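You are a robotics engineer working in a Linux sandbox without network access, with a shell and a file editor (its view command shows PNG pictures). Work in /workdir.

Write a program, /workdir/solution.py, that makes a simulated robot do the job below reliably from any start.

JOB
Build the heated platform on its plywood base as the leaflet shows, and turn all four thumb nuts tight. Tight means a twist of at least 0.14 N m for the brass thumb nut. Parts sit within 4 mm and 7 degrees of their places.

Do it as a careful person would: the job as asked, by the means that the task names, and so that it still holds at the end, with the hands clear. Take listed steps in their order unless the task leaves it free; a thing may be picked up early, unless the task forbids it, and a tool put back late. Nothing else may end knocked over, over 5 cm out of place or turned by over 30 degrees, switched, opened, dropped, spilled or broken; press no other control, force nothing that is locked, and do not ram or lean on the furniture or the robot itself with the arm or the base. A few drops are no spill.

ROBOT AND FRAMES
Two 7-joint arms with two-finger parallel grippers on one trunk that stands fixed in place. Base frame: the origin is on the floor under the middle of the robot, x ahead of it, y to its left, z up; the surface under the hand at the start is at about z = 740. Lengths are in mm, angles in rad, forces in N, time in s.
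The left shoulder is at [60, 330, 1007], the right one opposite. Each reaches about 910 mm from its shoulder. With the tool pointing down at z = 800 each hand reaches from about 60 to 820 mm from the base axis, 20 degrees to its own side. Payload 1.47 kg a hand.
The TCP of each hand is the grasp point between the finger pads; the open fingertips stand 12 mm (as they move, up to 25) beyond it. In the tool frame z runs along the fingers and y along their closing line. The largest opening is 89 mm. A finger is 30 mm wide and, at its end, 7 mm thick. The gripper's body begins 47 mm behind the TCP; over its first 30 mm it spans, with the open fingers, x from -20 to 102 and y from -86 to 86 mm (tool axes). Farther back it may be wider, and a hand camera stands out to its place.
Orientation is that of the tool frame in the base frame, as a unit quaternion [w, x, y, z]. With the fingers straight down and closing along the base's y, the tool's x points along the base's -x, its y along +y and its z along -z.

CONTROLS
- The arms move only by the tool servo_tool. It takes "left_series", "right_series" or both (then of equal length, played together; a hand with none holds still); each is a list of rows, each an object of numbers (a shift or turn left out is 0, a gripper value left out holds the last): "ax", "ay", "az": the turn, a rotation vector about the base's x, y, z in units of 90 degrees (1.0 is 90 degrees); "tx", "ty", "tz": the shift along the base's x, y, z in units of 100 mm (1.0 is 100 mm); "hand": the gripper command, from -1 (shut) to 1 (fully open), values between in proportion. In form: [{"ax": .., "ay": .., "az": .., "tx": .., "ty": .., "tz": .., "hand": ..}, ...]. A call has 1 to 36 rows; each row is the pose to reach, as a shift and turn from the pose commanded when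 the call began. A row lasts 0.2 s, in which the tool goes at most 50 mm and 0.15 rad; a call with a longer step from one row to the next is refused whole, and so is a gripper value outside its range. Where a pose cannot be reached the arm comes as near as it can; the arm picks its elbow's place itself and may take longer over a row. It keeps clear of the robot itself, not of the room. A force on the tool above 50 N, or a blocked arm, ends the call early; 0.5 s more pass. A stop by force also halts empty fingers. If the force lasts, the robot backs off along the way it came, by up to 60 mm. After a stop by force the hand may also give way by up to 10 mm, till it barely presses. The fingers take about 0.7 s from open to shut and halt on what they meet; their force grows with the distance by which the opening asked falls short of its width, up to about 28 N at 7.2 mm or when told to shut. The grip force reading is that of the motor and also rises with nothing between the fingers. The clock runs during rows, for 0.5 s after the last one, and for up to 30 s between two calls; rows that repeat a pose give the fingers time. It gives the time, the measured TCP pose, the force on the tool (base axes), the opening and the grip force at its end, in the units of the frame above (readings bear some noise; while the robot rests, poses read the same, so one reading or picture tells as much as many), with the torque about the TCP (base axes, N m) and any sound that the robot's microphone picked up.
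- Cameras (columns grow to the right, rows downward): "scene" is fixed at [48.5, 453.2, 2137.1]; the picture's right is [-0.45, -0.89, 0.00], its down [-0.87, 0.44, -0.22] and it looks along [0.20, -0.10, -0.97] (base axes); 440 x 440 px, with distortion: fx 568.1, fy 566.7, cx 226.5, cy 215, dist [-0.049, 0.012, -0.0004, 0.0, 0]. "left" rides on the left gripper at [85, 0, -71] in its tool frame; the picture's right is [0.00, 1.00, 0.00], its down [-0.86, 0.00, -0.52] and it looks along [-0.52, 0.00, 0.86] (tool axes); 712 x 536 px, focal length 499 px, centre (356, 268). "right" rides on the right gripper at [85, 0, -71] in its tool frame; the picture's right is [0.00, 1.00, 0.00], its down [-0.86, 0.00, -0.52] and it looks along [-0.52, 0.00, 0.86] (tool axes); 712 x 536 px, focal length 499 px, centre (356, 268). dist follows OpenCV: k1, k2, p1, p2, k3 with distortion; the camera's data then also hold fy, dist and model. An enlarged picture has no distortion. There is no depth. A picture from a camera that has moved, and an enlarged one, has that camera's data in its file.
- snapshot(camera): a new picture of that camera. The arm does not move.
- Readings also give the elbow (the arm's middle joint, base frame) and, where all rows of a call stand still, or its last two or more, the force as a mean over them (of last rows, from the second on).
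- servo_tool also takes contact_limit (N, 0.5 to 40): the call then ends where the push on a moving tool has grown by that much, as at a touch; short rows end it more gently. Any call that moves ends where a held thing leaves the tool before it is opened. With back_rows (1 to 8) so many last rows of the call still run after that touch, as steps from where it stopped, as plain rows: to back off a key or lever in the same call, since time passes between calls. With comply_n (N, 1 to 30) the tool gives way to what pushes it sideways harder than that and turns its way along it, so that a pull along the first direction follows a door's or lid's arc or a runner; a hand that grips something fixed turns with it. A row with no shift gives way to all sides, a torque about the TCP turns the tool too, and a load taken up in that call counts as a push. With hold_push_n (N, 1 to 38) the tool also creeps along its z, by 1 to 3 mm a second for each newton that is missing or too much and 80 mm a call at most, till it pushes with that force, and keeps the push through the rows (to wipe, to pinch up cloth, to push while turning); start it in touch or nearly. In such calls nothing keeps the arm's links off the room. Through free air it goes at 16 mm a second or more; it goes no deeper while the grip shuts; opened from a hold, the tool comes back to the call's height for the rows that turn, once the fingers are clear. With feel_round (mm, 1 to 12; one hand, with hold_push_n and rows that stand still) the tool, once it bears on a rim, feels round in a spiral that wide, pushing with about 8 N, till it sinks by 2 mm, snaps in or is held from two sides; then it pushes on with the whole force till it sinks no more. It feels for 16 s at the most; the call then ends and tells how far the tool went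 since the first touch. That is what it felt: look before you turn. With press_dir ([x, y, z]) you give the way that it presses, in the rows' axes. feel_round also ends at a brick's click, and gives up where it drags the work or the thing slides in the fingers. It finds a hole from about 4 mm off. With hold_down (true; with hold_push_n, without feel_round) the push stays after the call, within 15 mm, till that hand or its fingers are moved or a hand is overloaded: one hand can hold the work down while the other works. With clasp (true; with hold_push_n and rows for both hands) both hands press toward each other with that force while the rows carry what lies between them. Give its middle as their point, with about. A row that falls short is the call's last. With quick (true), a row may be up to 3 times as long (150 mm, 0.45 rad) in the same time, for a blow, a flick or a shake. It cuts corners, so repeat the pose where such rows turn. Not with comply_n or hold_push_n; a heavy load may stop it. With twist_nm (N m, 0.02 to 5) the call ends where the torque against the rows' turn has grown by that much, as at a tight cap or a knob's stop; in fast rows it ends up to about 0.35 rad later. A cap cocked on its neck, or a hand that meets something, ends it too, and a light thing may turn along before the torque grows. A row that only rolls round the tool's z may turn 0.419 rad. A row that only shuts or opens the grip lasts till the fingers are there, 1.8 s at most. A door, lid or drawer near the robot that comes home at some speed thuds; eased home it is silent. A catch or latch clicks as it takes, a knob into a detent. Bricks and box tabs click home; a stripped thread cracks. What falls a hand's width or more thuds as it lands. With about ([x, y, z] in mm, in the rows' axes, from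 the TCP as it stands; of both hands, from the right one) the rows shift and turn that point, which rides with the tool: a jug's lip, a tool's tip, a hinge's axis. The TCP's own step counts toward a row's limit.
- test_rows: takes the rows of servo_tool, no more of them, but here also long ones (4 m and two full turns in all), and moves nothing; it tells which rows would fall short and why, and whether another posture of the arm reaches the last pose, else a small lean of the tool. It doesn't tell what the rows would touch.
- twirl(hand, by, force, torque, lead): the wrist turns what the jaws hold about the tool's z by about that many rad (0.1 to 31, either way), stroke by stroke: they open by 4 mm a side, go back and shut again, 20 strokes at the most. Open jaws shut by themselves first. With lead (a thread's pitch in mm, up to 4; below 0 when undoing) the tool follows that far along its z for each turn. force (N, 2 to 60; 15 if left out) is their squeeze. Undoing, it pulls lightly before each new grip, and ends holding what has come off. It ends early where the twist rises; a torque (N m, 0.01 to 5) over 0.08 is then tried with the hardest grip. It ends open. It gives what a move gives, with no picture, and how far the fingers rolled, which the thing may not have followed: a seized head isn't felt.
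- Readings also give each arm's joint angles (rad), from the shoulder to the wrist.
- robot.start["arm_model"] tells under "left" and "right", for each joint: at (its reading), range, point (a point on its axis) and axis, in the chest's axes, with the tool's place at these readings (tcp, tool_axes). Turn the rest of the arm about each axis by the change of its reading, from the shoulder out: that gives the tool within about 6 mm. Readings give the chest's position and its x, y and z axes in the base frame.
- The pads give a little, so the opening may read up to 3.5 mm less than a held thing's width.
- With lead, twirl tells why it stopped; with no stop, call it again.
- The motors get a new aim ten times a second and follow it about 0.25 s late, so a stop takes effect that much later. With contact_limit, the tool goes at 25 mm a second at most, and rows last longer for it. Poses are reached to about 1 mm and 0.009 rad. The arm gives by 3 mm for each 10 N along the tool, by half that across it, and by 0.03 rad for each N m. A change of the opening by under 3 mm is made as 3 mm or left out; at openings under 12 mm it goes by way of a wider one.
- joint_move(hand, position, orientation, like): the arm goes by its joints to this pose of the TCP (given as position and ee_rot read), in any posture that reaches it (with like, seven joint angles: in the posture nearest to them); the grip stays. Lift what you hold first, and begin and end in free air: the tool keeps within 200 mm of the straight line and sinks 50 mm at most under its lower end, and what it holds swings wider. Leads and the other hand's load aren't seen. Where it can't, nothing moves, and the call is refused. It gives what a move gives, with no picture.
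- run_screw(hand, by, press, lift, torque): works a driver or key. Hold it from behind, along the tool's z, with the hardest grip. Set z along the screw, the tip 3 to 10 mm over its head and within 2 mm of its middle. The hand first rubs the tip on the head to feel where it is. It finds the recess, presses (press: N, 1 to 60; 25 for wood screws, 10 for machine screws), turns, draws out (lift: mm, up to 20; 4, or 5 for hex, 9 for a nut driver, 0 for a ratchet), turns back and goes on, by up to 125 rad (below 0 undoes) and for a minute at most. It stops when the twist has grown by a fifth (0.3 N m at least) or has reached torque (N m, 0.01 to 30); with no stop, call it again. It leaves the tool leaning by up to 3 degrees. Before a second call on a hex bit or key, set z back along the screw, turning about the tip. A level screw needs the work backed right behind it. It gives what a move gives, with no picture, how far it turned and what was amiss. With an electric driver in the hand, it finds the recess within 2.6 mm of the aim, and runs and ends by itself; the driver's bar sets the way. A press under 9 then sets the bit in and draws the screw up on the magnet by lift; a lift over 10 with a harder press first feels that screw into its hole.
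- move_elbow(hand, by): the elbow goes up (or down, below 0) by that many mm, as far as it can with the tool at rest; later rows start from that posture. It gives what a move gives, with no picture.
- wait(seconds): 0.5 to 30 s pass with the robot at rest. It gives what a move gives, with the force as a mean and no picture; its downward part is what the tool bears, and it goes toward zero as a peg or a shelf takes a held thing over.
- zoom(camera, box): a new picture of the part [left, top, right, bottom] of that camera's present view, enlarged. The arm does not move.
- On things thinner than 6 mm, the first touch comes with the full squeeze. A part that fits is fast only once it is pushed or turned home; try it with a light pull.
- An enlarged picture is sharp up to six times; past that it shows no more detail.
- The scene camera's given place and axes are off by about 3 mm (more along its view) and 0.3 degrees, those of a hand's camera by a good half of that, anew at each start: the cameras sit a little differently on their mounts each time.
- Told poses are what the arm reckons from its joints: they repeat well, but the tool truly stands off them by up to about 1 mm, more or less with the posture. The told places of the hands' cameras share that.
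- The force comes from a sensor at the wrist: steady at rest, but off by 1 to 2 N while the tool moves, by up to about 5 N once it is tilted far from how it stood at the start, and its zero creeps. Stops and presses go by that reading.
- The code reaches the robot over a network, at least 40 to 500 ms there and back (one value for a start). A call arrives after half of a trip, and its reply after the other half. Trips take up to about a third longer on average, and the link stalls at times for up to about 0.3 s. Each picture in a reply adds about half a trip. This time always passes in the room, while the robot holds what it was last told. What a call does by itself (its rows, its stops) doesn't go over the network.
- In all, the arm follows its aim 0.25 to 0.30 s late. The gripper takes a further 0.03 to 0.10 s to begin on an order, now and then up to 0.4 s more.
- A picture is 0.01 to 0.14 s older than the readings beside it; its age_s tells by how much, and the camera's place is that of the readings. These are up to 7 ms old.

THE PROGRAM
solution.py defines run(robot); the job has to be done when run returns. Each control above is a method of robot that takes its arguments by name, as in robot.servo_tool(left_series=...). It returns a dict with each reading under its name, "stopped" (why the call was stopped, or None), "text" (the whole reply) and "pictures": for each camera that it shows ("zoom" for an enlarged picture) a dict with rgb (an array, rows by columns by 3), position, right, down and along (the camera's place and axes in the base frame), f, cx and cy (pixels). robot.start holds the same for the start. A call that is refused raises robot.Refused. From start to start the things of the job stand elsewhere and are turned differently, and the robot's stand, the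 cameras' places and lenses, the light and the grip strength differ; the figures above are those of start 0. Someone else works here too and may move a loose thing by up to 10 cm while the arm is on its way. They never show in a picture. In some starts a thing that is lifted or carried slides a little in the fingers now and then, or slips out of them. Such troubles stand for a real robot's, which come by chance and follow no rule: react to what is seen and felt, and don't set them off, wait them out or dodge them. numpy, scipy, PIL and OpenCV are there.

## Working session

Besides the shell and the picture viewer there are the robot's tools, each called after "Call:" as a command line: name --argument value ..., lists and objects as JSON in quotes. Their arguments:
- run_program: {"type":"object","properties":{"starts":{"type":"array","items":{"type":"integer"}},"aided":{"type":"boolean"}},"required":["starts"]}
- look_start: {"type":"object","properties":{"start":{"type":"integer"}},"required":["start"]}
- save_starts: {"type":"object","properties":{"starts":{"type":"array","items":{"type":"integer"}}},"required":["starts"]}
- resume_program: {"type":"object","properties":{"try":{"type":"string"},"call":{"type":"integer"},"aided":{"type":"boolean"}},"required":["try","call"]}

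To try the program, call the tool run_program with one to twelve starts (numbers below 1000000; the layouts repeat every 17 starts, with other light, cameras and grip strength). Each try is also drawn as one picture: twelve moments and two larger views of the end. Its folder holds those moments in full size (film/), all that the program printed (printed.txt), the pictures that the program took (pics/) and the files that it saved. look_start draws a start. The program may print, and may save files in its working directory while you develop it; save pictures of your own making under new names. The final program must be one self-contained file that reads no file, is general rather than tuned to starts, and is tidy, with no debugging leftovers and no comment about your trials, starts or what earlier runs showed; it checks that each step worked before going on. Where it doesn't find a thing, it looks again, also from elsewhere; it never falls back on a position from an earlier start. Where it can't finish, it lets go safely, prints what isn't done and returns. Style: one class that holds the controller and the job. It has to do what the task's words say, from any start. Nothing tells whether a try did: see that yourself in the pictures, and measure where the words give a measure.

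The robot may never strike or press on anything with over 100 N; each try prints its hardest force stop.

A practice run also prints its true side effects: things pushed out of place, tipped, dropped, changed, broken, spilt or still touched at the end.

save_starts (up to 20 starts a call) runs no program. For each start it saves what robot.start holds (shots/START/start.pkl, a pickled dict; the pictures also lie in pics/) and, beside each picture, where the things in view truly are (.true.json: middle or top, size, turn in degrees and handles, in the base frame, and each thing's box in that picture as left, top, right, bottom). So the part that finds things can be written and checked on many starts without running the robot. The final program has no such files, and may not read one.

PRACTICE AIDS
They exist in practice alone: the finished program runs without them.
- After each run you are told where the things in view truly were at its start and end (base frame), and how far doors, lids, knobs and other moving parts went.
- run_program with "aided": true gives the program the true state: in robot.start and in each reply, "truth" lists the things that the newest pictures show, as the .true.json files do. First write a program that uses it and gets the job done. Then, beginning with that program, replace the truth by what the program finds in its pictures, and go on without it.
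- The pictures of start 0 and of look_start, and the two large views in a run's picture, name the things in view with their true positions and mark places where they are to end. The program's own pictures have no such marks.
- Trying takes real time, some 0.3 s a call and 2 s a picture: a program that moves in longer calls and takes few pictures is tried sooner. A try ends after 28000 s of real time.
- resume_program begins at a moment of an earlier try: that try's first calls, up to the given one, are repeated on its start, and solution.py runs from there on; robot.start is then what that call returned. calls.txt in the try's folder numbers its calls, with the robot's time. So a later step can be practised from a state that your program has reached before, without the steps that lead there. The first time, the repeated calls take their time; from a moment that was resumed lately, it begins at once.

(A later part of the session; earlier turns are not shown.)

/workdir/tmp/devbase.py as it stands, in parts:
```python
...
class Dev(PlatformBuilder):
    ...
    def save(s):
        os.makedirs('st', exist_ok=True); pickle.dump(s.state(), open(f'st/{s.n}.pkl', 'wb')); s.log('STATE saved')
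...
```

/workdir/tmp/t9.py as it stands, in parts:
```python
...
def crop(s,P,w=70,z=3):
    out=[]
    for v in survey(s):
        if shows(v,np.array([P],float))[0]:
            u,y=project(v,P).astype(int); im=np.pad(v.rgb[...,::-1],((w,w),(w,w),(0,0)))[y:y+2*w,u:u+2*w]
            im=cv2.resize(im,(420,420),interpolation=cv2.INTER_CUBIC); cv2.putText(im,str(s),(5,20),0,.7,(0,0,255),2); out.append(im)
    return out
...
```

```bash
cd /workdir/tmp; OMP_NUM_THREADS=1 timeout 550 python3 t50.py 032_start221 423 303 032_start224 523 404 032_start225 473 304 032_start230 523 353 032_start236 472 253 032_start222 522 252 032_start226 573 303 032_start228 523 403 032_start235 572 353 032_start237 523 353 032_start233 423 304 032_start227 523 203 | cut -c1-12,52-
python3 - <<'EOF'
from PIL import Image, ImageDraw
import glob
runs=['032_start%d'%s for s in (221,224,225,230,236,222,226,228,235,237,233,227)]
W=400
im=Image.new('RGB',(4*W,3*W))
for k,r in enumerate(runs):
    f=sorted(glob.glob(f'/workdir/runs/{r}/film/*.png'))[-1]
    a=Image.open(f).convert('RGB').crop((120,0,520,400)); ImageDraw.Draw(a).text((4,4),r,fill=(255,255,0))
    im.paste(a,(k%4*W,k//4*W))
im.save('ends_032.png')
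ps=sorted(glob.glob('/workdir/runs/032_start224/pics/*_left.png'))[-6:]
im=Image.new('RGB',(1424,536))
for k,p in enumerate((ps[0],ps[3])):
    a=Image.open(p).convert('RGB'); ImageDraw.Draw(a).text((4,4),p[-13:],fill=(255,255,0)); im.paste(a,(k*712,0))
im.save('m224.png')
EOF
```

```text
032_start221: {0: [-0.2, -0.4, 0.1, 0.1], 1: [-0.2], 2: [-0.3], 3: [-0.1, 0.3, -0.6, -0.0, 0.0]}
032_start224: {0: [0.5, -0.4], 1: [-0.3, 0.6, 0.1], 2: [0.8], 3: [0.1, 0.3, -0.3]}
032_start225: {0: [-0.2, -0.3, -0.3, -0.3], 1: [0.1], 2: [-0.3], 3: [-0.4, -0.2, 0.2, -0.2, 0.2, -0.0]}
032_start230: {0: [-0.0, 0.1], 1: [-0.0, 0.2, -0.3], 2: [0.7], 3: [-0.4, 0.2, -0.1]}
032_start236: {0: [-0.2, -0.2, -0.0, 0.1], 1: [-0.1], 2: [-0.1], 3: [-0.2, 0.1, 0.1, 0.1, 0.0]}
032_start222: {0: [0.2, 0.1, -0.3, -0.1], 1: [-0.1], 2: [0.0], 3: [-0.2, -0.2, 0.4, 0.2, 0.1]}
032_start226: {0: [0.3, 0.1, -0.3], 1: [0.3, -0.5, 0.1], 2: [0.4], 3: [-0.2, 0.5, -0.1]}
032_start228: {0: [0.0, 0.1], 1: [-0.1, 0.1, -0.2], 2: [0.4], 3: [-0.4, 0.3, 0.1]}
032_start235: {0: [0.0, -0.8], 1: [-0.2, -1.8, 0.4], 2: [0.0], 3: [0.4, -0.1, -0.1]}
032_start237: {0: [-0.0, 0.1, 0.0], 1: [0.4], 2: [0.3], 3: [0.1, -0.2, -0.2, 0.1, -0.1, -0.0]}
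032_start233: {0: [-0.2, -0.4, 0.1, 0.3], 1: [0.1], 2: [-0.3], 3: [-0.6, -0.3, 0.2, 0.2, 0.1]}
032_start227: {0: [0.0, -0.0, 0.2], 1: [-0.0], 2: [-0.6], 3: [-1.1, -0.0, 0.3, 0.2, 0.1]}
```

View /workdir/tmp/ends_032.png

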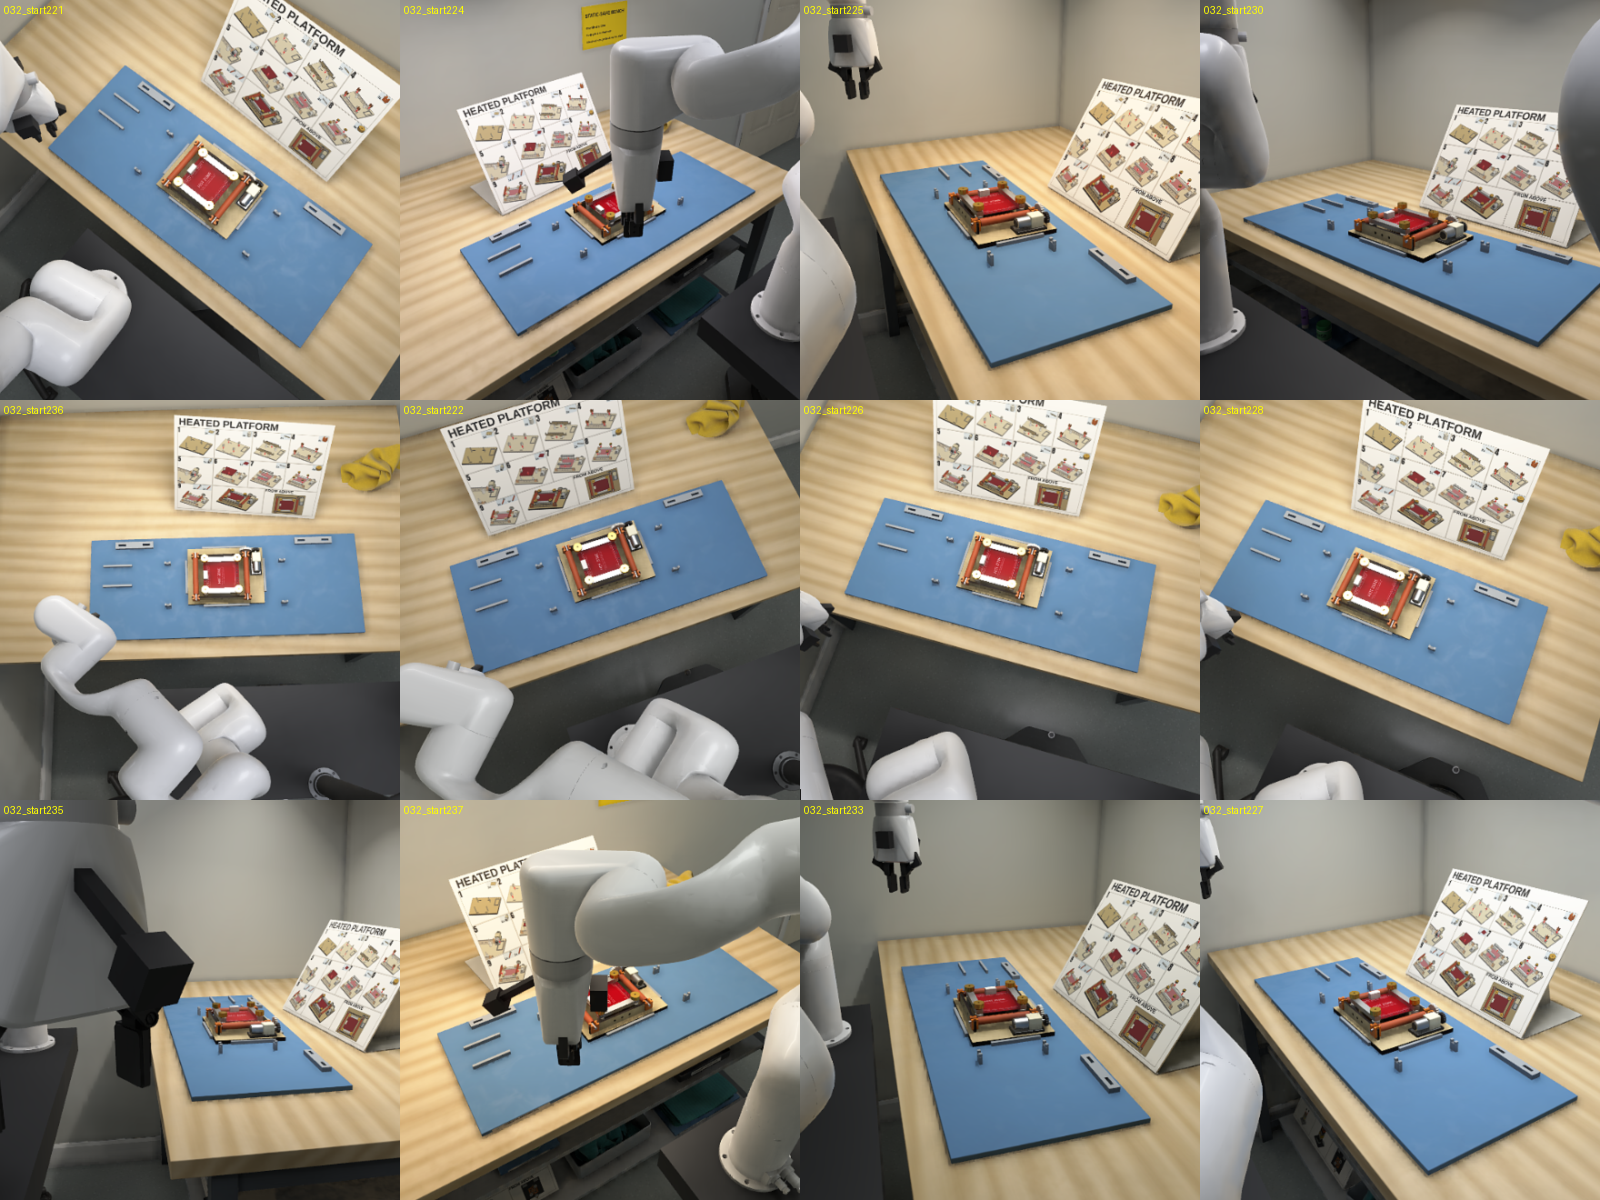

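View /workdir/tmp/m224.png

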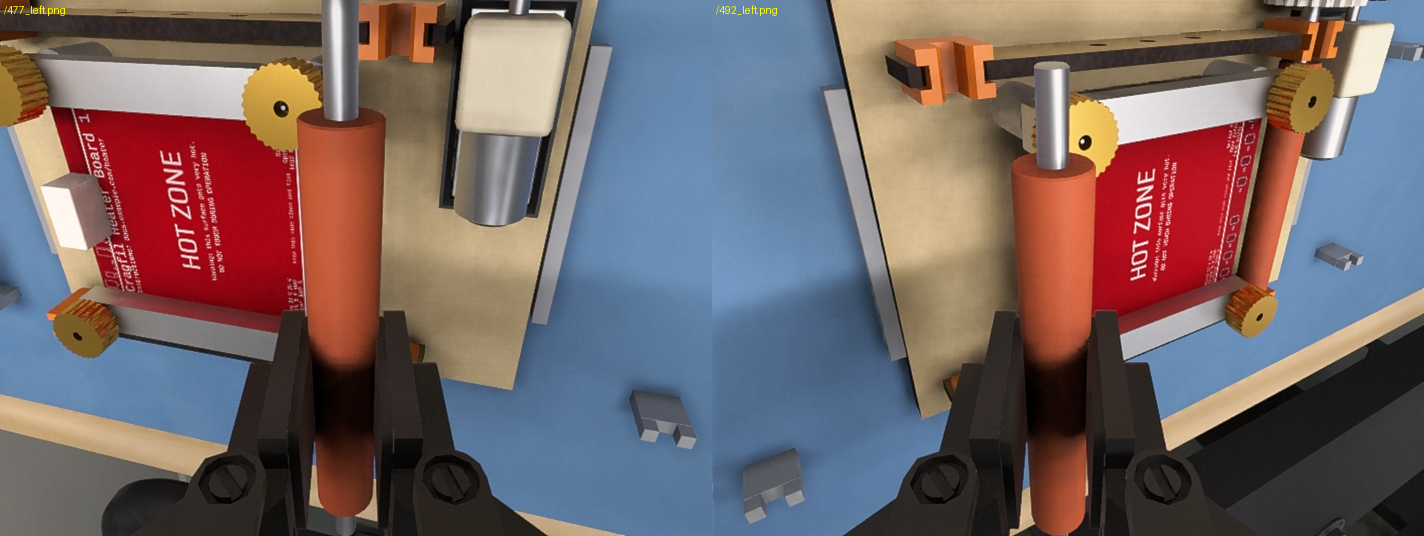

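Call:
run_program --starts '[223,229,231,232,234,500003,712345,90817,333333,64021,877001,4242]'

```text
start 223: the program ran to its end; ended at 1488 s after 485 calls; force stops 0; side effects: none; picture: runs/033_start223/film.png
truly, at the start (base frame, mm): platform wall middle [531.0, 452.0, 767.0], turned -90.0 degrees; clamp bar middle [273.0, 243.0, 755.0], turned -123.0 degrees; idler roller middle [408.0, 355.0, 769.0], turned -90.0 degrees; platform wall middle [531.0, -72.0, 767.0], turned -90.0 degrees; clamp bar middle [285.0, 114.0, 755.0], turned -90.0 degrees; geared roller middle [414.0, 25.0, 769.0], turned -90.0 degrees; nylon spacer middle [338.0, 563.0, 761.0], turned 170.0 degrees; bearing block middle [579.0, 363.0, 746.0], turned -54.0 degrees; nylon spacer middle [348.0, 477.0, 761.0], turned 77.0 degrees; bearing block middle [397.0, 573.0, 761.0], turned -33.0 degrees; nylon spacer middle [384.0, 397.0, 761.0], turned -87.0 degrees; bearing block middle [431.0, 407.0, 761.0], turned 147.0 degrees; nylon spacer middle [306.0, 464.0, 761.0], turned 88.0 degrees; bearing block middle [329.0, 410.0, 761.0], turned 87.0 degrees; platform heater middle [439.0, 500.0, 768.0], turned -90.0 degrees; roller motor middle [428.0, -101.0, 765.0], turned 17.0 degrees
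truly, at the end (base frame, mm): platform wall middle [485.0, 203.0, 767.0], turned -91.0 degrees; clamp bar middle [469.0, 202.0, 788.0], turned -91.0 degrees; idler roller middle [425.0, 275.0, 779.0], turned -91.0 degrees; platform wall middle [361.0, 204.0, 767.0], turned -91.0 degrees; clamp bar middle [378.0, 204.0, 788.0], turned -91.0 degrees; geared roller middle [428.0, 131.0, 779.0], turned -91.0 degrees; bearing block middle [360.0, 132.0, 776.0], turned 89.0 degrees; nylon spacer middle [468.0, 157.0, 771.0], turned 34.0 degrees; bearing block middle [363.0, 276.0, 776.0], turned -91.0 degrees; nylon spacer middle [470.0, 248.0, 771.0], turned -122.0 degrees; bearing block middle [486.0, 274.0, 776.0], turned 89.0 degrees; nylon spacer middle [378.0, 249.0, 771.0], turned 59.0 degrees; bearing block middle [485.0, 131.0, 776.0], turned 89.0 degrees; platform heater middle [424.0, 203.0, 790.0], turned -91.0 degrees; roller motor middle [467.0, 102.0, 775.0], turned -91.0 degrees; brass thumb nut middle [377.0, 158.0, 800.0], turned -81.0 degrees
bearing block: it is not where it was
thumb nut: tight, it bears 0.26 N m
thumb nut: tight, it bears 0.25 N m
thumb nut: tight, it bears 0.29 N m
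thumb nut: tight, it bears 0.28 N m
The platform is built.

start 229: the program ran to its end; ended at 1315 s after 437 calls; force stops 0; side effects: none; picture: runs/033_start229/film.png
truly, at the start (base frame, mm): platform wall middle [631.0, 452.0, 767.0], turned -90.0 degrees; clamp bar middle [402.0, 304.0, 755.0], turned 63.0 degrees; idler roller middle [508.0, 355.0, 769.0], turned -90.0 degrees; platform wall middle [631.0, -72.0, 767.0], turned -90.0 degrees; clamp bar middle [381.0, 94.0, 755.0], turned 35.0 degrees; geared roller middle [514.0, 25.0, 769.0], turned -90.0 degrees; nylon spacer middle [435.0, 563.0, 761.0], turned -177.0 degrees; bearing block middle [572.0, 389.0, 761.0], turned -179.0 degrees; nylon spacer middle [474.0, 575.0, 761.0], turned -45.0 degrees; bearing block middle [488.0, 410.0, 761.0], turned -154.0 degrees; nylon spacer middle [403.0, 568.0, 761.0], turned 171.0 degrees; bearing block middle [453.0, 425.0, 761.0], turned -96.0 degrees; nylon spacer middle [409.0, 488.0, 761.0], turned 28.0 degrees; bearing block middle [450.0, 527.0, 761.0], turned -105.0 degrees; platform heater middle [539.0, 500.0, 768.0], turned -90.0 degrees; roller motor middle [547.0, -96.0, 765.0], turned -64.0 degrees
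truly, at the end (base frame, mm): platform wall middle [585.0, 203.0, 767.0], turned -90.0 degrees; clamp bar middle [569.0, 203.0, 788.0], turned 89.0 degrees; idler roller middle [524.0, 276.0, 779.0], turned -90.0 degrees; platform wall middle [461.0, 204.0, 767.0], turned -90.0 degrees; clamp bar middle [478.0, 204.0, 788.0], turned 89.0 degrees; geared roller middle [528.0, 131.0, 779.0], turned -90.0 degrees; nylon spacer middle [569.0, 157.0, 771.0], turned 95.0 degrees; bearing block middle [586.0, 275.0, 776.0], turned 90.0 degrees; nylon spacer middle [478.0, 249.0, 771.0], turned -115.0 degrees; bearing block middle [585.0, 132.0, 776.0], turned 90.0 degrees; bearing block middle [462.0, 276.0, 776.0], turned -90.0 degrees; nylon spacer middle [570.0, 250.0, 771.0], turned -34.0 degrees; bearing block middle [460.0, 132.0, 776.0], turned -90.0 degrees; platform heater middle [524.0, 203.0, 790.0], turned -90.0 degrees; roller motor middle [568.0, 103.0, 775.0], turned -90.0 degrees; brass thumb nut middle [569.0, 157.0, 800.0], turned 30.0 degrees
bearing block: it is not where it was
thumb nut: tight, it bears 0.31 N m
thumb nut: tight, it bears 0.23 N m
thumb nut: tight, it bears 0.25 N m
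thumb nut: tight, it bears 0.23 N m
The platform is built.

start 231: the program ran to its end; ended at 1259 s after 444 calls; force stops 0; side effects: none; picture: runs/033_start231/film.png
truly, at the start (base frame, mm): platform wall middle [631.0, 602.0, 767.0], turned -90.0 degrees; clamp bar middle [373.0, 447.0, 755.0], turned -51.0 degrees; idler roller middle [508.0, 505.0, 769.0], turned -90.0 degrees; platform wall middle [631.0, 78.0, 767.0], turned -90.0 degrees; clamp bar middle [369.0, 220.0, 755.0], turned -85.0 degrees; geared roller middle [513.0, 175.0, 769.0], turned -90.0 degrees; nylon spacer middle [441.0, 685.0, 761.0], turned -90.0 degrees; bearing block middle [588.0, 541.0, 761.0], turned 127.0 degrees; nylon spacer middle [428.0, 635.0, 761.0], turned 111.0 degrees; bearing block middle [394.0, 541.0, 761.0], turned -20.0 degrees; nylon spacer middle [389.0, 685.0, 761.0], turned -90.0 degrees; bearing block middle [468.0, 565.0, 761.0], turned -179.0 degrees; nylon spacer middle [460.0, 636.0, 761.0], turned 179.0 degrees; bearing block middle [403.0, 579.0, 761.0], turned -67.0 degrees; platform heater middle [539.0, 650.0, 768.0], turned -90.0 degrees; roller motor middle [383.0, 52.0, 765.0], turned 108.0 degrees
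truly, at the end (base frame, mm): platform wall middle [585.0, 353.0, 767.0], turned -91.0 degrees; clamp bar middle [569.0, 353.0, 788.0], turned -91.0 degrees; idler roller middle [524.0, 426.0, 779.0], turned -91.0 degrees; platform wall middle [461.0, 354.0, 767.0], turned -91.0 degrees; clamp bar middle [478.0, 354.0, 788.0], turned -91.0 degrees; geared roller middle [527.0, 282.0, 779.0], turned -91.0 degrees; nylon spacer middle [478.0, 400.0, 771.0], turned -155.0 degrees; bearing block middle [586.0, 425.0, 776.0], turned 89.0 degrees; nylon spacer middle [569.0, 307.0, 771.0], turned 34.0 degrees; bearing block middle [462.0, 427.0, 776.0], turned -91.0 degrees; bearing block middle [584.0, 281.0, 776.0], turned 89.0 degrees; nylon spacer middle [570.0, 399.0, 771.0], turned 122.0 degrees; bearing block middle [461.0, 283.0, 776.0], turned -91.0 degrees; platform heater middle [523.0, 353.0, 790.0], turned -91.0 degrees; roller motor middle [568.0, 252.0, 775.0], turned -90.0 degrees; brass thumb nut middle [570.0, 399.0, 800.0], turned -69.0 degrees
thumb nut: tight, it bears 0.25 N m
thumb nut: tight, it bears 0.24 N m
thumb nut: tight, it bears 0.28 N m
thumb nut: tight, it bears 0.26 N m
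The platform is built.

start 232: the program ran to its end; ended at 1282 s after 434 calls; force stops 0; side effects: none; picture: runs/033_start232/film.png
truly, at the start (base frame, mm): platform wall middle [731.0, 602.0, 767.0], turned -90.0 degrees; clamp bar middle [645.0, 493.0, 755.0], turned 158.0 degrees; idler roller middle [608.0, 505.0, 769.0], turned -90.0 degrees; platform wall middle [731.0, 78.0, 767.0], turned -90.0 degrees; clamp bar middle [485.0, 264.0, 755.0], turned -90.0 degrees; geared roller middle [614.0, 175.0, 769.0], turned -90.0 degrees; nylon spacer middle [637.0, 560.0, 761.0], turned -99.0 degrees; bearing block middle [673.0, 575.0, 761.0], turned -90.0 degrees; nylon spacer middle [540.0, 657.0, 761.0], turned -124.0 degrees; bearing block middle [568.0, 724.0, 761.0], turned 126.0 degrees; nylon spacer middle [496.0, 623.0, 761.0], turned -34.0 degrees; bearing block middle [514.0, 583.0, 761.0], turned 174.0 degrees; nylon spacer middle [511.0, 716.0, 761.0], turned -94.0 degrees; bearing block middle [582.0, 541.0, 761.0], turned -17.0 degrees; platform heater middle [639.0, 650.0, 768.0], turned -90.0 degrees; roller motor middle [509.0, -13.0, 765.0], turned -175.0 degrees
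truly, at the end (base frame, mm): platform wall middle [685.0, 352.0, 767.0], turned -91.0 degrees; clamp bar middle [669.0, 352.0, 788.0], turned 89.0 degrees; idler roller middle [624.0, 425.0, 779.0], turned -91.0 degrees; platform wall middle [561.0, 353.0, 767.0], turned -91.0 degrees; clamp bar middle [577.0, 353.0, 788.0], turned -91.0 degrees; geared roller middle [628.0, 280.0, 779.0], turned -91.0 degrees; nylon spacer middle [669.0, 398.0, 771.0], turned -122.0 degrees; bearing block middle [686.0, 424.0, 776.0], turned -90.0 degrees; nylon spacer middle [578.0, 399.0, 771.0], turned -169.0 degrees; bearing block middle [560.0, 282.0, 776.0], turned 89.0 degrees; nylon spacer middle [668.0, 306.0, 771.0], turned -96.0 degrees; bearing block middle [562.0, 426.0, 776.0], turned 89.0 degrees; bearing block middle [684.0, 280.0, 776.0], turned -91.0 degrees; platform heater middle [623.0, 352.0, 790.0], turned -91.0 degrees; roller motor middle [667.0, 251.0, 775.0], turned -91.0 degrees; brass thumb nut middle [576.0, 307.0, 800.0], turned -76.0 degrees
thumb nut: tight, it bears 0.26 N m
thumb nut: tight, it bears 0.25 N m
thumb nut: tight, it bears 0.29 N m
thumb nut: tight, it bears 0.31 N m
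The platform is built.

start 234: the program ran to its end; ended at 1367 s after 465 calls; force stops 0; side effects: none; picture: runs/033_start234/film.png
truly, at the start (base frame, mm): platform wall middle [731.0, 502.0, 767.0], turned -90.0 degrees; clamp bar middle [507.0, 359.0, 755.0], turned -67.0 degrees; idler roller middle [608.0, 405.0, 769.0], turned -90.0 degrees; platform wall middle [731.0, -22.0, 767.0], turned -90.0 degrees; clamp bar middle [475.0, 129.0, 755.0], turned -87.0 degrees; geared roller middle [614.0, 75.0, 769.0], turned -90.0 degrees; nylon spacer middle [533.0, 472.0, 761.0], turned -40.0 degrees; bearing block middle [770.0, 430.0, 746.0], turned -130.0 degrees; nylon spacer middle [542.0, 625.0, 761.0], turned -144.0 degrees; bearing block middle [527.0, 510.0, 761.0], turned -173.0 degrees; nylon spacer middle [489.0, 585.0, 761.0], turned -90.0 degrees; bearing block middle [613.0, 439.0, 761.0], turned -46.0 degrees; nylon spacer middle [489.0, 535.0, 761.0], turned -90.0 degrees; bearing block middle [544.0, 552.0, 761.0], turned -121.0 degrees; platform heater middle [639.0, 550.0, 768.0], turned -90.0 degrees; roller motor middle [621.0, -115.0, 765.0], turned 25.0 degrees
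truly, at the end (base frame, mm): platform wall middle [684.0, 254.0, 767.0], turned -90.0 degrees; clamp bar middle [668.0, 254.0, 788.0], turned -90.0 degrees; idler roller middle [623.0, 326.0, 779.0], turned -90.0 degrees; platform wall middle [560.0, 254.0, 767.0], turned -90.0 degrees; clamp bar middle [577.0, 255.0, 788.0], turned -90.0 degrees; geared roller middle [628.0, 182.0, 779.0], turned -90.0 degrees; nylon spacer middle [669.0, 299.0, 771.0], turned -81.0 degrees; bearing block middle [561.0, 182.0, 776.0], turned 90.0 degrees; bearing block middle [684.0, 182.0, 776.0], turned 90.0 degrees; nylon spacer middle [577.0, 300.0, 771.0], turned -123.0 degrees; bearing block middle [685.0, 326.0, 776.0], turned -90.0 degrees; nylon spacer middle [668.0, 207.0, 771.0], turned -149.0 degrees; bearing block middle [561.0, 326.0, 776.0], turned -90.0 degrees; platform heater middle [623.0, 254.0, 790.0], turned -90.0 degrees; roller motor middle [668.0, 152.0, 775.0], turned -90.0 degrees; brass thumb nut middle [577.0, 300.0, 800.0], turned -55.0 degrees
thumb nut: tight, it bears 0.21 N m
thumb nut: tight, it bears 0.21 N m
thumb nut: tight, it bears 0.26 N m
thumb nut: tight, it bears 0.29 N m
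The platform is built.

start 500003: the program ran to its end; ended at 1349 s after 488 calls; force stops 0; side effects: none; picture: runs/033_start500003/film.png
truly, at the start (base frame, mm): platform wall middle [631.0, 602.0, 767.0], turned -90.0 degrees; clamp bar middle [377.0, 457.0, 755.0], turned -120.0 degrees; idler roller middle [508.0, 505.0, 769.0], turned -90.0 degrees; platform wall middle [631.0, 78.0, 767.0], turned -90.0 degrees; clamp bar middle [385.0, 264.0, 755.0], turned -90.0 degrees; geared roller middle [513.0, 175.0, 769.0], turned -90.0 degrees; nylon spacer middle [400.0, 729.0, 761.0], turned -108.0 degrees; bearing block middle [667.0, 557.0, 751.0], turned -136.0 degrees; nylon spacer middle [503.0, 575.0, 761.0], turned 120.0 degrees; bearing block middle [402.0, 543.0, 761.0], turned -113.0 degrees; nylon spacer middle [466.0, 662.0, 761.0], turned -98.0 degrees; bearing block middle [453.0, 575.0, 761.0], turned -96.0 degrees; nylon spacer middle [421.0, 668.0, 761.0], turned -34.0 degrees; bearing block middle [432.0, 627.0, 761.0], turned 124.0 degrees; platform heater middle [539.0, 650.0, 768.0], turned -90.0 degrees; roller motor middle [392.0, 16.0, 765.0], turned -116.0 degrees
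truly, at the end (base frame, mm): platform wall middle [585.0, 352.0, 767.0], turned -91.0 degrees; clamp bar middle [478.0, 353.0, 788.0], turned -91.0 degrees; idler roller middle [524.0, 424.0, 779.0], turned -91.0 degrees; platform wall middle [461.0, 353.0, 767.0], turned -91.0 degrees; clamp bar middle [569.0, 352.0, 788.0], turned -91.0 degrees; geared roller middle [528.0, 280.0, 779.0], turned -91.0 degrees; bearing block middle [586.0, 424.0, 776.0], turned -91.0 degrees; nylon spacer middle [570.0, 399.0, 771.0], turned 88.0 degrees; bearing block middle [584.0, 280.0, 776.0], turned -91.0 degrees; nylon spacer middle [568.0, 307.0, 771.0], turned 163.0 degrees; bearing block middle [462.0, 425.0, 776.0], turned -91.0 degrees; nylon spacer middle [478.0, 399.0, 771.0], turned -102.0 degrees; bearing block middle [460.0, 282.0, 776.0], turned 89.0 degrees; platform heater middle [523.0, 353.0, 790.0], turned -91.0 degrees; roller motor middle [567.0, 252.0, 775.0], turned -90.0 degrees; brass thumb nut middle [568.0, 306.0, 800.0], turned 108.0 degrees
thumb nut: tight, it bears 0.33 N m
thumb nut: tight, it bears 0.28 N m
thumb nut: tight, it bears 0.24 N m
thumb nut: tight, it bears 0.26 N m
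The platform is built.

start 712345: the program ran to its end; ended at 1257 s after 434 calls; force stops 0; side effects: none; picture: runs/033_start712345/film.png
truly, at the start (base frame, mm): platform wall middle [731.0, 602.0, 767.0], turned -90.0 degrees; clamp bar middle [645.0, 493.0, 755.0], turned 158.0 degrees; idler roller middle [608.0, 505.0, 769.0], turned -90.0 degrees; platform wall middle [731.0, 78.0, 767.0], turned -90.0 degrees; clamp bar middle [485.0, 264.0, 755.0], turned -90.0 degrees; geared roller middle [614.0, 175.0, 769.0], turned -90.0 degrees; nylon spacer middle [637.0, 560.0, 761.0], turned -99.0 degrees; bearing block middle [673.0, 575.0, 761.0], turned -90.0 degrees; nylon spacer middle [540.0, 657.0, 761.0], turned -124.0 degrees; bearing block middle [568.0, 724.0, 761.0], turned 126.0 degrees; nylon spacer middle [496.0, 623.0, 761.0], turned -34.0 degrees; bearing block middle [514.0, 583.0, 761.0], turned 174.0 degrees; nylon spacer middle [511.0, 716.0, 761.0], turned -94.0 degrees; bearing block middle [582.0, 541.0, 761.0], turned -17.0 degrees; platform heater middle [639.0, 650.0, 768.0], turned -90.0 degrees; roller motor middle [509.0, -13.0, 765.0], turned -175.0 degrees
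truly, at the end (base frame, mm): platform wall middle [684.0, 353.0, 767.0], turned -90.0 degrees; clamp bar middle [668.0, 353.0, 788.0], turned 90.0 degrees; idler roller middle [623.0, 425.0, 779.0], turned -90.0 degrees; platform wall middle [560.0, 353.0, 767.0], turned -90.0 degrees; clamp bar middle [576.0, 353.0, 788.0], turned -91.0 degrees; geared roller middle [628.0, 281.0, 779.0], turned -90.0 degrees; nylon spacer middle [669.0, 399.0, 771.0], turned -116.0 degrees; bearing block middle [684.0, 425.0, 776.0], turned -90.0 degrees; nylon spacer middle [577.0, 399.0, 771.0], turned -160.0 degrees; bearing block middle [560.0, 281.0, 776.0], turned 90.0 degrees; nylon spacer middle [669.0, 307.0, 771.0], turned -100.0 degrees; bearing block middle [561.0, 425.0, 776.0], turned 90.0 degrees; bearing block middle [684.0, 281.0, 776.0], turned -90.0 degrees; platform heater middle [623.0, 353.0, 790.0], turned -91.0 degrees; roller motor middle [668.0, 252.0, 775.0], turned -90.0 degrees; brass thumb nut middle [576.0, 307.0, 800.0], turned -69.0 degrees
thumb nut: tight, it bears 0.22 N m
thumb nut: tight, it bears 0.23 N m
thumb nut: tight, it bears 0.26 N m
thumb nut: tight, it bears 0.29 N m
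The platform is built.

start 90817: the program ran to its end; ended at 424 s after 124 calls; force stops 0; side effects: none; picture: runs/033_start90817/film.png
truly, at the start (base frame, mm): platform wall middle [631.0, 652.0, 767.0], turned -90.0 degrees; clamp bar middle [399.0, 500.0, 755.0], turned -107.0 degrees; idler roller middle [508.0, 555.0, 769.0], turned -90.0 degrees; platform wall middle [631.0, 128.0, 767.0], turned -90.0 degrees; clamp bar middle [385.0, 314.0, 755.0], turned -90.0 degrees; geared roller middle [514.0, 225.0, 769.0], turned -90.0 degrees; nylon spacer middle [493.0, 587.0, 761.0], turned 123.0 degrees; bearing block middle [553.0, 607.0, 761.0], turned -2.0 degrees; nylon spacer middle [505.0, 777.0, 761.0], turned -157.0 degrees; bearing block middle [451.0, 760.0, 761.0], turned -44.0 degrees; nylon spacer middle [433.0, 617.0, 761.0], turned 165.0 degrees; bearing block middle [423.0, 675.0, 761.0], turned -120.0 degrees; nylon spacer middle [446.0, 721.0, 761.0], turned 39.0 degrees; bearing block middle [393.0, 625.0, 761.0], turned 0.0 degrees; platform heater middle [539.0, 700.0, 768.0], turned -90.0 degrees; roller motor middle [563.0, 96.0, 765.0], turned 77.0 degrees
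truly, at the end (base frame, mm): platform wall middle [631.0, 652.0, 767.0], turned -90.0 degrees; clamp bar middle [399.0, 500.0, 755.0], turned -107.0 degrees; idler roller middle [508.0, 555.0, 769.0], turned -90.0 degrees; platform wall middle [631.0, 128.0, 767.0], turned -90.0 degrees; clamp bar middle [385.0, 314.0, 755.0], turned -90.0 degrees; geared roller middle [514.0, 225.0, 769.0], turned -90.0 degrees; nylon spacer middle [570.0, 449.0, 771.0], turned 117.0 degrees; bearing block middle [553.0, 607.0, 761.0], turned -2.0 degrees; nylon spacer middle [505.0, 777.0, 761.0], turned -157.0 degrees; bearing block middle [451.0, 760.0, 761.0], turned -44.0 degrees; nylon spacer middle [569.0, 357.0, 771.0], turned 165.0 degrees; bearing block middle [423.0, 675.0, 761.0], turned -120.0 degrees; nylon spacer middle [477.0, 449.0, 771.0], turned -11.0 degrees; bearing block middle [393.0, 625.0, 761.0], turned 0.0 degrees; platform heater middle [539.0, 700.0, 768.0], turned -90.0 degrees; roller motor middle [563.0, 96.0, 765.0], turned 77.0 degrees
spacer: it is not where it was
spacer: it cannot be made out
spacer: it is not where it was
spacer: it is not where it was
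spacer: it is not where it was
spacer: it is not where it was
spacer: it is not where it was
spacer: it is not where it was
spacer: it is not where it was
spacer: it is not where it was
spacer: it is not where it was
spacer: it is not where it was
spacer: it is not where it was
Not fitted: spacer, wall, wall, bearing block, bearing block, bearing block, bearing block, motor, heater, clamp bar, clamp bar, thumb nut, thumb nut, thumb nut, thumb nut, geared roller, idler roller

start 333333: the program ran to its end; ended at 1589 s after 469 calls; force stops 0; side effects: none; picture: runs/033_start333333/film.png
truly, at the start (base frame, mm): platform wall middle [681.0, 602.0, 767.0], turned -90.0 degrees; clamp bar middle [432.0, 437.0, 755.0], turned 66.0 degrees; idler roller middle [558.0, 505.0, 769.0], turned -90.0 degrees; platform wall middle [681.0, 78.0, 767.0], turned -90.0 degrees; clamp bar middle [418.0, 205.0, 755.0], turned -170.0 degrees; geared roller middle [564.0, 175.0, 769.0], turned -90.0 degrees; nylon spacer middle [450.0, 744.0, 747.0], turned -18.0 degrees; bearing block middle [717.0, 532.0, 751.0], turned 98.0 degrees; nylon spacer middle [505.0, 612.0, 761.0], turned -66.0 degrees; bearing block middle [558.0, 553.0, 761.0], turned 174.0 degrees; nylon spacer middle [476.0, 540.0, 761.0], turned -166.0 degrees; bearing block middle [439.0, 630.0, 761.0], turned -16.0 degrees; nylon spacer middle [488.0, 680.0, 761.0], turned 62.0 degrees; bearing block middle [443.0, 575.0, 761.0], turned 0.0 degrees; platform heater middle [589.0, 650.0, 768.0], turned -90.0 degrees; roller motor middle [418.0, -43.0, 765.0], turned 145.0 degrees
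truly, at the end (base frame, mm): platform wall middle [634.0, 353.0, 767.0], turned -90.0 degrees; clamp bar middle [618.0, 352.0, 788.0], turned 90.0 degrees; idler roller middle [572.0, 425.0, 779.0], turned -90.0 degrees; platform wall middle [510.0, 353.0, 767.0], turned -90.0 degrees; clamp bar middle [527.0, 353.0, 788.0], turned -90.0 degrees; geared roller middle [578.0, 280.0, 779.0], turned -90.0 degrees; bearing block middle [635.0, 425.0, 776.0], turned 90.0 degrees; nylon spacer middle [618.0, 307.0, 771.0], turned -74.0 degrees; bearing block middle [634.0, 281.0, 776.0], turned 90.0 degrees; nylon spacer middle [618.0, 399.0, 771.0], turned -177.0 degrees; bearing block middle [511.0, 280.0, 776.0], turned -90.0 degrees; nylon spacer middle [526.0, 398.0, 771.0], turned 55.0 degrees; bearing block middle [510.0, 425.0, 776.0], turned -90.0 degrees; platform heater middle [573.0, 352.0, 790.0], turned -90.0 degrees; brass thumb nut middle [526.0, 307.0, 800.0], turned 94.0 degrees; brass thumb nut middle [618.0, 399.0, 800.0], turned 55.0 degrees
thumb nut: tight, it bears 0.33 N m
thumb nut: tight, it bears 0.32 N m
thumb nut: tight, it bears 0.28 N m
thumb nut: tight, it bears 0.31 N m
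The platform is built.

start 64021: the program ran to its end; ended at 1444 s after 483 calls; force stops 0; side effects: none; picture: runs/033_start64021/film.png
truly, at the start (base frame, mm): platform wall middle [631.0, 602.0, 767.0], turned -90.0 degrees; clamp bar middle [377.0, 457.0, 755.0], turned -120.0 degrees; idler roller middle [508.0, 505.0, 769.0], turned -90.0 degrees; platform wall middle [631.0, 78.0, 767.0], turned -90.0 degrees; clamp bar middle [385.0, 264.0, 755.0], turned -90.0 degrees; geared roller middle [513.0, 175.0, 769.0], turned -90.0 degrees; nylon spacer middle [400.0, 729.0, 761.0], turned -108.0 degrees; bearing block middle [667.0, 557.0, 751.0], turned -136.0 degrees; nylon spacer middle [503.0, 575.0, 761.0], turned 120.0 degrees; bearing block middle [402.0, 543.0, 761.0], turned -113.0 degrees; nylon spacer middle [466.0, 662.0, 761.0], turned -98.0 degrees; bearing block middle [453.0, 575.0, 761.0], turned -96.0 degrees; nylon spacer middle [421.0, 668.0, 761.0], turned -34.0 degrees; bearing block middle [432.0, 627.0, 761.0], turned 124.0 degrees; platform heater middle [539.0, 650.0, 768.0], turned -90.0 degrees; roller motor middle [392.0, 16.0, 765.0], turned -116.0 degrees
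truly, at the end (base frame, mm): platform wall middle [585.0, 353.0, 767.0], turned -90.0 degrees; clamp bar middle [477.0, 354.0, 788.0], turned -91.0 degrees; idler roller middle [524.0, 426.0, 779.0], turned -90.0 degrees; platform wall middle [461.0, 355.0, 767.0], turned -90.0 degrees; clamp bar middle [569.0, 353.0, 788.0], turned -91.0 degrees; geared roller middle [528.0, 282.0, 779.0], turned -90.0 degrees; bearing block middle [586.0, 426.0, 776.0], turned 90.0 degrees; nylon spacer middle [569.0, 400.0, 771.0], turned 83.0 degrees; bearing block middle [585.0, 281.0, 776.0], turned 90.0 degrees; nylon spacer middle [568.0, 308.0, 771.0], turned -179.0 degrees; bearing block middle [462.0, 427.0, 776.0], turned -90.0 degrees; nylon spacer middle [478.0, 400.0, 771.0], turned -94.0 degrees; bearing block middle [461.0, 282.0, 776.0], turned 90.0 degrees; platform heater middle [523.0, 354.0, 790.0], turned -91.0 degrees; roller motor middle [568.0, 253.0, 775.0], turned -90.0 degrees; brass thumb nut middle [568.0, 308.0, 800.0], turned 107.0 degrees
bearing block: it is not where it was
thumb nut: tight, it bears 0.26 N m
thumb nut: tight, it bears 0.27 N m
thumb nut: it is not where it was
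thumb nut: tight, it bears 0.29 N m
thumb nut: tight, it bears 0.27 N m
The platform is built.

start 877001: the program ran to its end; ended at 1313 s after 450 calls; force stops 0; side effects: none; picture: runs/033_start877001/film.png
truly, at the start (base frame, mm): platform wall middle [681.0, 552.0, 767.0], turned -90.0 degrees; clamp bar middle [463.0, 306.0, 755.0], turned -105.0 degrees; idler roller middle [558.0, 455.0, 769.0], turned -90.0 degrees; platform wall middle [681.0, 28.0, 767.0], turned -90.0 degrees; clamp bar middle [420.0, 179.0, 755.0], turned 31.0 degrees; geared roller middle [564.0, 125.0, 769.0], turned -90.0 degrees; nylon spacer middle [478.0, 576.0, 761.0], turned 85.0 degrees; bearing block middle [612.0, 495.0, 761.0], turned 151.0 degrees; nylon spacer middle [487.0, 664.0, 761.0], turned 92.0 degrees; bearing block middle [551.0, 676.0, 761.0], turned 87.0 degrees; nylon spacer middle [454.0, 622.0, 761.0], turned 2.0 degrees; bearing block middle [446.0, 570.0, 761.0], turned 98.0 degrees; nylon spacer middle [474.0, 488.0, 761.0], turned 31.0 degrees; bearing block middle [533.0, 501.0, 761.0], turned 112.0 degrees; platform heater middle [589.0, 600.0, 768.0], turned -90.0 degrees; roller motor middle [625.0, 4.0, 765.0], turned 135.0 degrees
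truly, at the end (base frame, mm): platform wall middle [634.0, 303.0, 767.0], turned -90.0 degrees; clamp bar middle [619.0, 303.0, 788.0], turned -90.0 degrees; idler roller middle [573.0, 376.0, 779.0], turned -91.0 degrees; platform wall middle [511.0, 304.0, 767.0], turned -90.0 degrees; clamp bar middle [527.0, 304.0, 788.0], turned 90.0 degrees; geared roller middle [577.0, 232.0, 779.0], turned -90.0 degrees; nylon spacer middle [619.0, 258.0, 771.0], turned 54.0 degrees; bearing block middle [635.0, 375.0, 776.0], turned 90.0 degrees; bearing block middle [510.0, 232.0, 776.0], turned 90.0 degrees; nylon spacer middle [527.0, 350.0, 771.0], turned -9.0 degrees; bearing block middle [511.0, 377.0, 776.0], turned 89.0 degrees; nylon spacer middle [619.0, 349.0, 771.0], turned -13.0 degrees; bearing block middle [634.0, 231.0, 776.0], turned 90.0 degrees; platform heater middle [573.0, 304.0, 790.0], turned -91.0 degrees; roller motor middle [618.0, 202.0, 775.0], turned -90.0 degrees; brass thumb nut middle [619.0, 350.0, 800.0], turned -3.0 degrees
thumb nut: tight, it bears 0.30 N m
thumb nut: tight, it bears 0.25 N m
thumb nut: tight, it bears 0.27 N m
thumb nut: tight, it bears 0.28 N m
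The platform is built.

start 4242: the program ran to its end; ended at 1298 s after 451 calls; force stops 0; side effects: none; picture: runs/033_start4242/film.png
truly, at the start (base frame, mm): platform wall middle [631.0, 602.0, 767.0], turned -90.0 degrees; clamp bar middle [372.0, 472.0, 755.0], turned -61.0 degrees; idler roller middle [508.0, 505.0, 769.0], turned -90.0 degrees; platform wall middle [631.0, 78.0, 767.0], turned -90.0 degrees; clamp bar middle [385.0, 337.0, 755.0], turned 127.0 degrees; geared roller middle [514.0, 175.0, 769.0], turned -90.0 degrees; nylon spacer middle [404.0, 727.0, 761.0], turned 5.0 degrees; bearing block middle [673.0, 557.0, 751.0], turned 38.0 degrees; nylon spacer middle [485.0, 557.0, 761.0], turned -92.0 degrees; bearing block middle [418.0, 600.0, 761.0], turned -124.0 degrees; nylon spacer middle [526.0, 727.0, 761.0], turned 150.0 degrees; bearing block middle [457.0, 598.0, 761.0], turned 71.0 degrees; nylon spacer middle [392.0, 649.0, 761.0], turned 8.0 degrees; bearing block middle [400.0, 559.0, 761.0], turned -118.0 degrees; platform heater middle [539.0, 650.0, 768.0], turned -90.0 degrees; roller motor middle [597.0, 29.0, 765.0], turned -2.0 degrees
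truly, at the end (base frame, mm): platform wall middle [586.0, 352.0, 767.0], turned -91.0 degrees; clamp bar middle [478.0, 354.0, 788.0], turned -91.0 degrees; idler roller middle [525.0, 425.0, 779.0], turned -91.0 degrees; platform wall middle [461.0, 355.0, 767.0], turned -91.0 degrees; clamp bar middle [570.0, 352.0, 788.0], turned 89.0 degrees; geared roller middle [529.0, 281.0, 779.0], turned -91.0 degrees; bearing block middle [587.0, 425.0, 776.0], turned 89.0 degrees; nylon spacer middle [570.0, 399.0, 771.0], turned -104.0 degrees; bearing block middle [461.0, 282.0, 776.0], turned -91.0 degrees; nylon spacer middle [479.0, 400.0, 771.0], turned 126.0 degrees; bearing block middle [463.0, 426.0, 776.0], turned 89.0 degrees; nylon spacer middle [569.0, 306.0, 771.0], turned -5.0 degrees; bearing block middle [585.0, 280.0, 776.0], turned -91.0 degrees; platform heater middle [524.0, 353.0, 790.0], turned -91.0 degrees; roller motor middle [568.0, 252.0, 775.0], turned -91.0 degrees; brass thumb nut middle [477.0, 308.0, 800.0], turned -32.0 degrees
spacer: it is not where it was
thumb nut: tight, it bears 0.28 N m
thumb nut: tight, it bears 0.31 N m
thumb nut: tight, it bears 0.26 N m
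thumb nut: tight, it bears 0.32 N m
The platform is built.
```

```bash
cd /workdir && ls runs/033_start90817 && cat runs/033_start90817/printed.txt && ls runs/033_start90817/pics | tail -80 && wc -l src/*.py solution.py
```

```text
calls.txt
film
film.png
pics
printed.txt
solution.py
spacer: it is not where it was
spacer: it cannot be made out
spacer: it is not where it was
spacer: it is not where it was
spacer: it is not where it was
spacer: it is not where it was
spacer: it is not where it was
spacer: it is not where it was
spacer: it is not where it was
spacer: it is not where it was
spacer: it is not where it was
spacer: it is not where it was
spacer: it is not where it was
Not fitted: spacer, wall, wall, bearing block, bearing block, bearing block, bearing block, motor, heater, clamp bar, clamp bar, thumb nut, thumb nut, thumb nut, thumb nut, geared roller, idler roller
046_zoom.json
046_zoom.png
049_zoom.json
049_zoom.png
052_zoom.json
052_zoom.png
058_left.json
058_left.png
059_zoom.json
059_zoom.png
063_left.json
063_left.png
064_zoom.json
064_zoom.png
067_zoom.json
067_zoom.png
070_zoom.json
070_zoom.png
073_left.json
073_left.png
075_zoom.json
075_zoom.png
078_zoom.json
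078_zoom.png
081_zoom.json
081_zoom.png
083_left.json
083_left.png
086_zoom.json
086_zoom.png
088_left.json
088_left.png
090_zoom.json
090_zoom.png
093_left.json
093_left.png
095_zoom.json
095_zoom.png
097_left.json
097_left.png
100_zoom.json
100_zoom.png
102_left.json
102_left.png
105_zoom.json
105_zoom.png
107_left.json
107_left.png
111_zoom.json
111_zoom.png
114_left.json
114_left.png
117_zoom.json
117_zoom.png
120_left.json
120_left.png
122_zoom.json
122_zoom.png
125_zoom.json
125_zoom.png
128_zoom.json
128_zoom.png
130_left.json
130_left.png
132_zoom.json
132_zoom.png
136_zoom.json
136_zoom.png
139_left.json
139_left.png
141_zoom.json
141_zoom.png
144_left.json
144_left.png
146_zoom.json
146_zoom.png
148_zoom.json
148_zoom.png
151_zoom.json
151_zoom.png
   258 src/a_geom.py
    45 src/b_hand.py
   157 src/b_parts.py
   176 src/c_view.py
    80 src/d_kin.py
   310 src/e_find.py
   130 src/e_plan.py
   194 src/f_arm.py
   247 src/g_world.py
   140 src/h_handle.py
   390 src/i_hands.py
     4 src/z_job.py
  2131 solution.py
  4262 total
```

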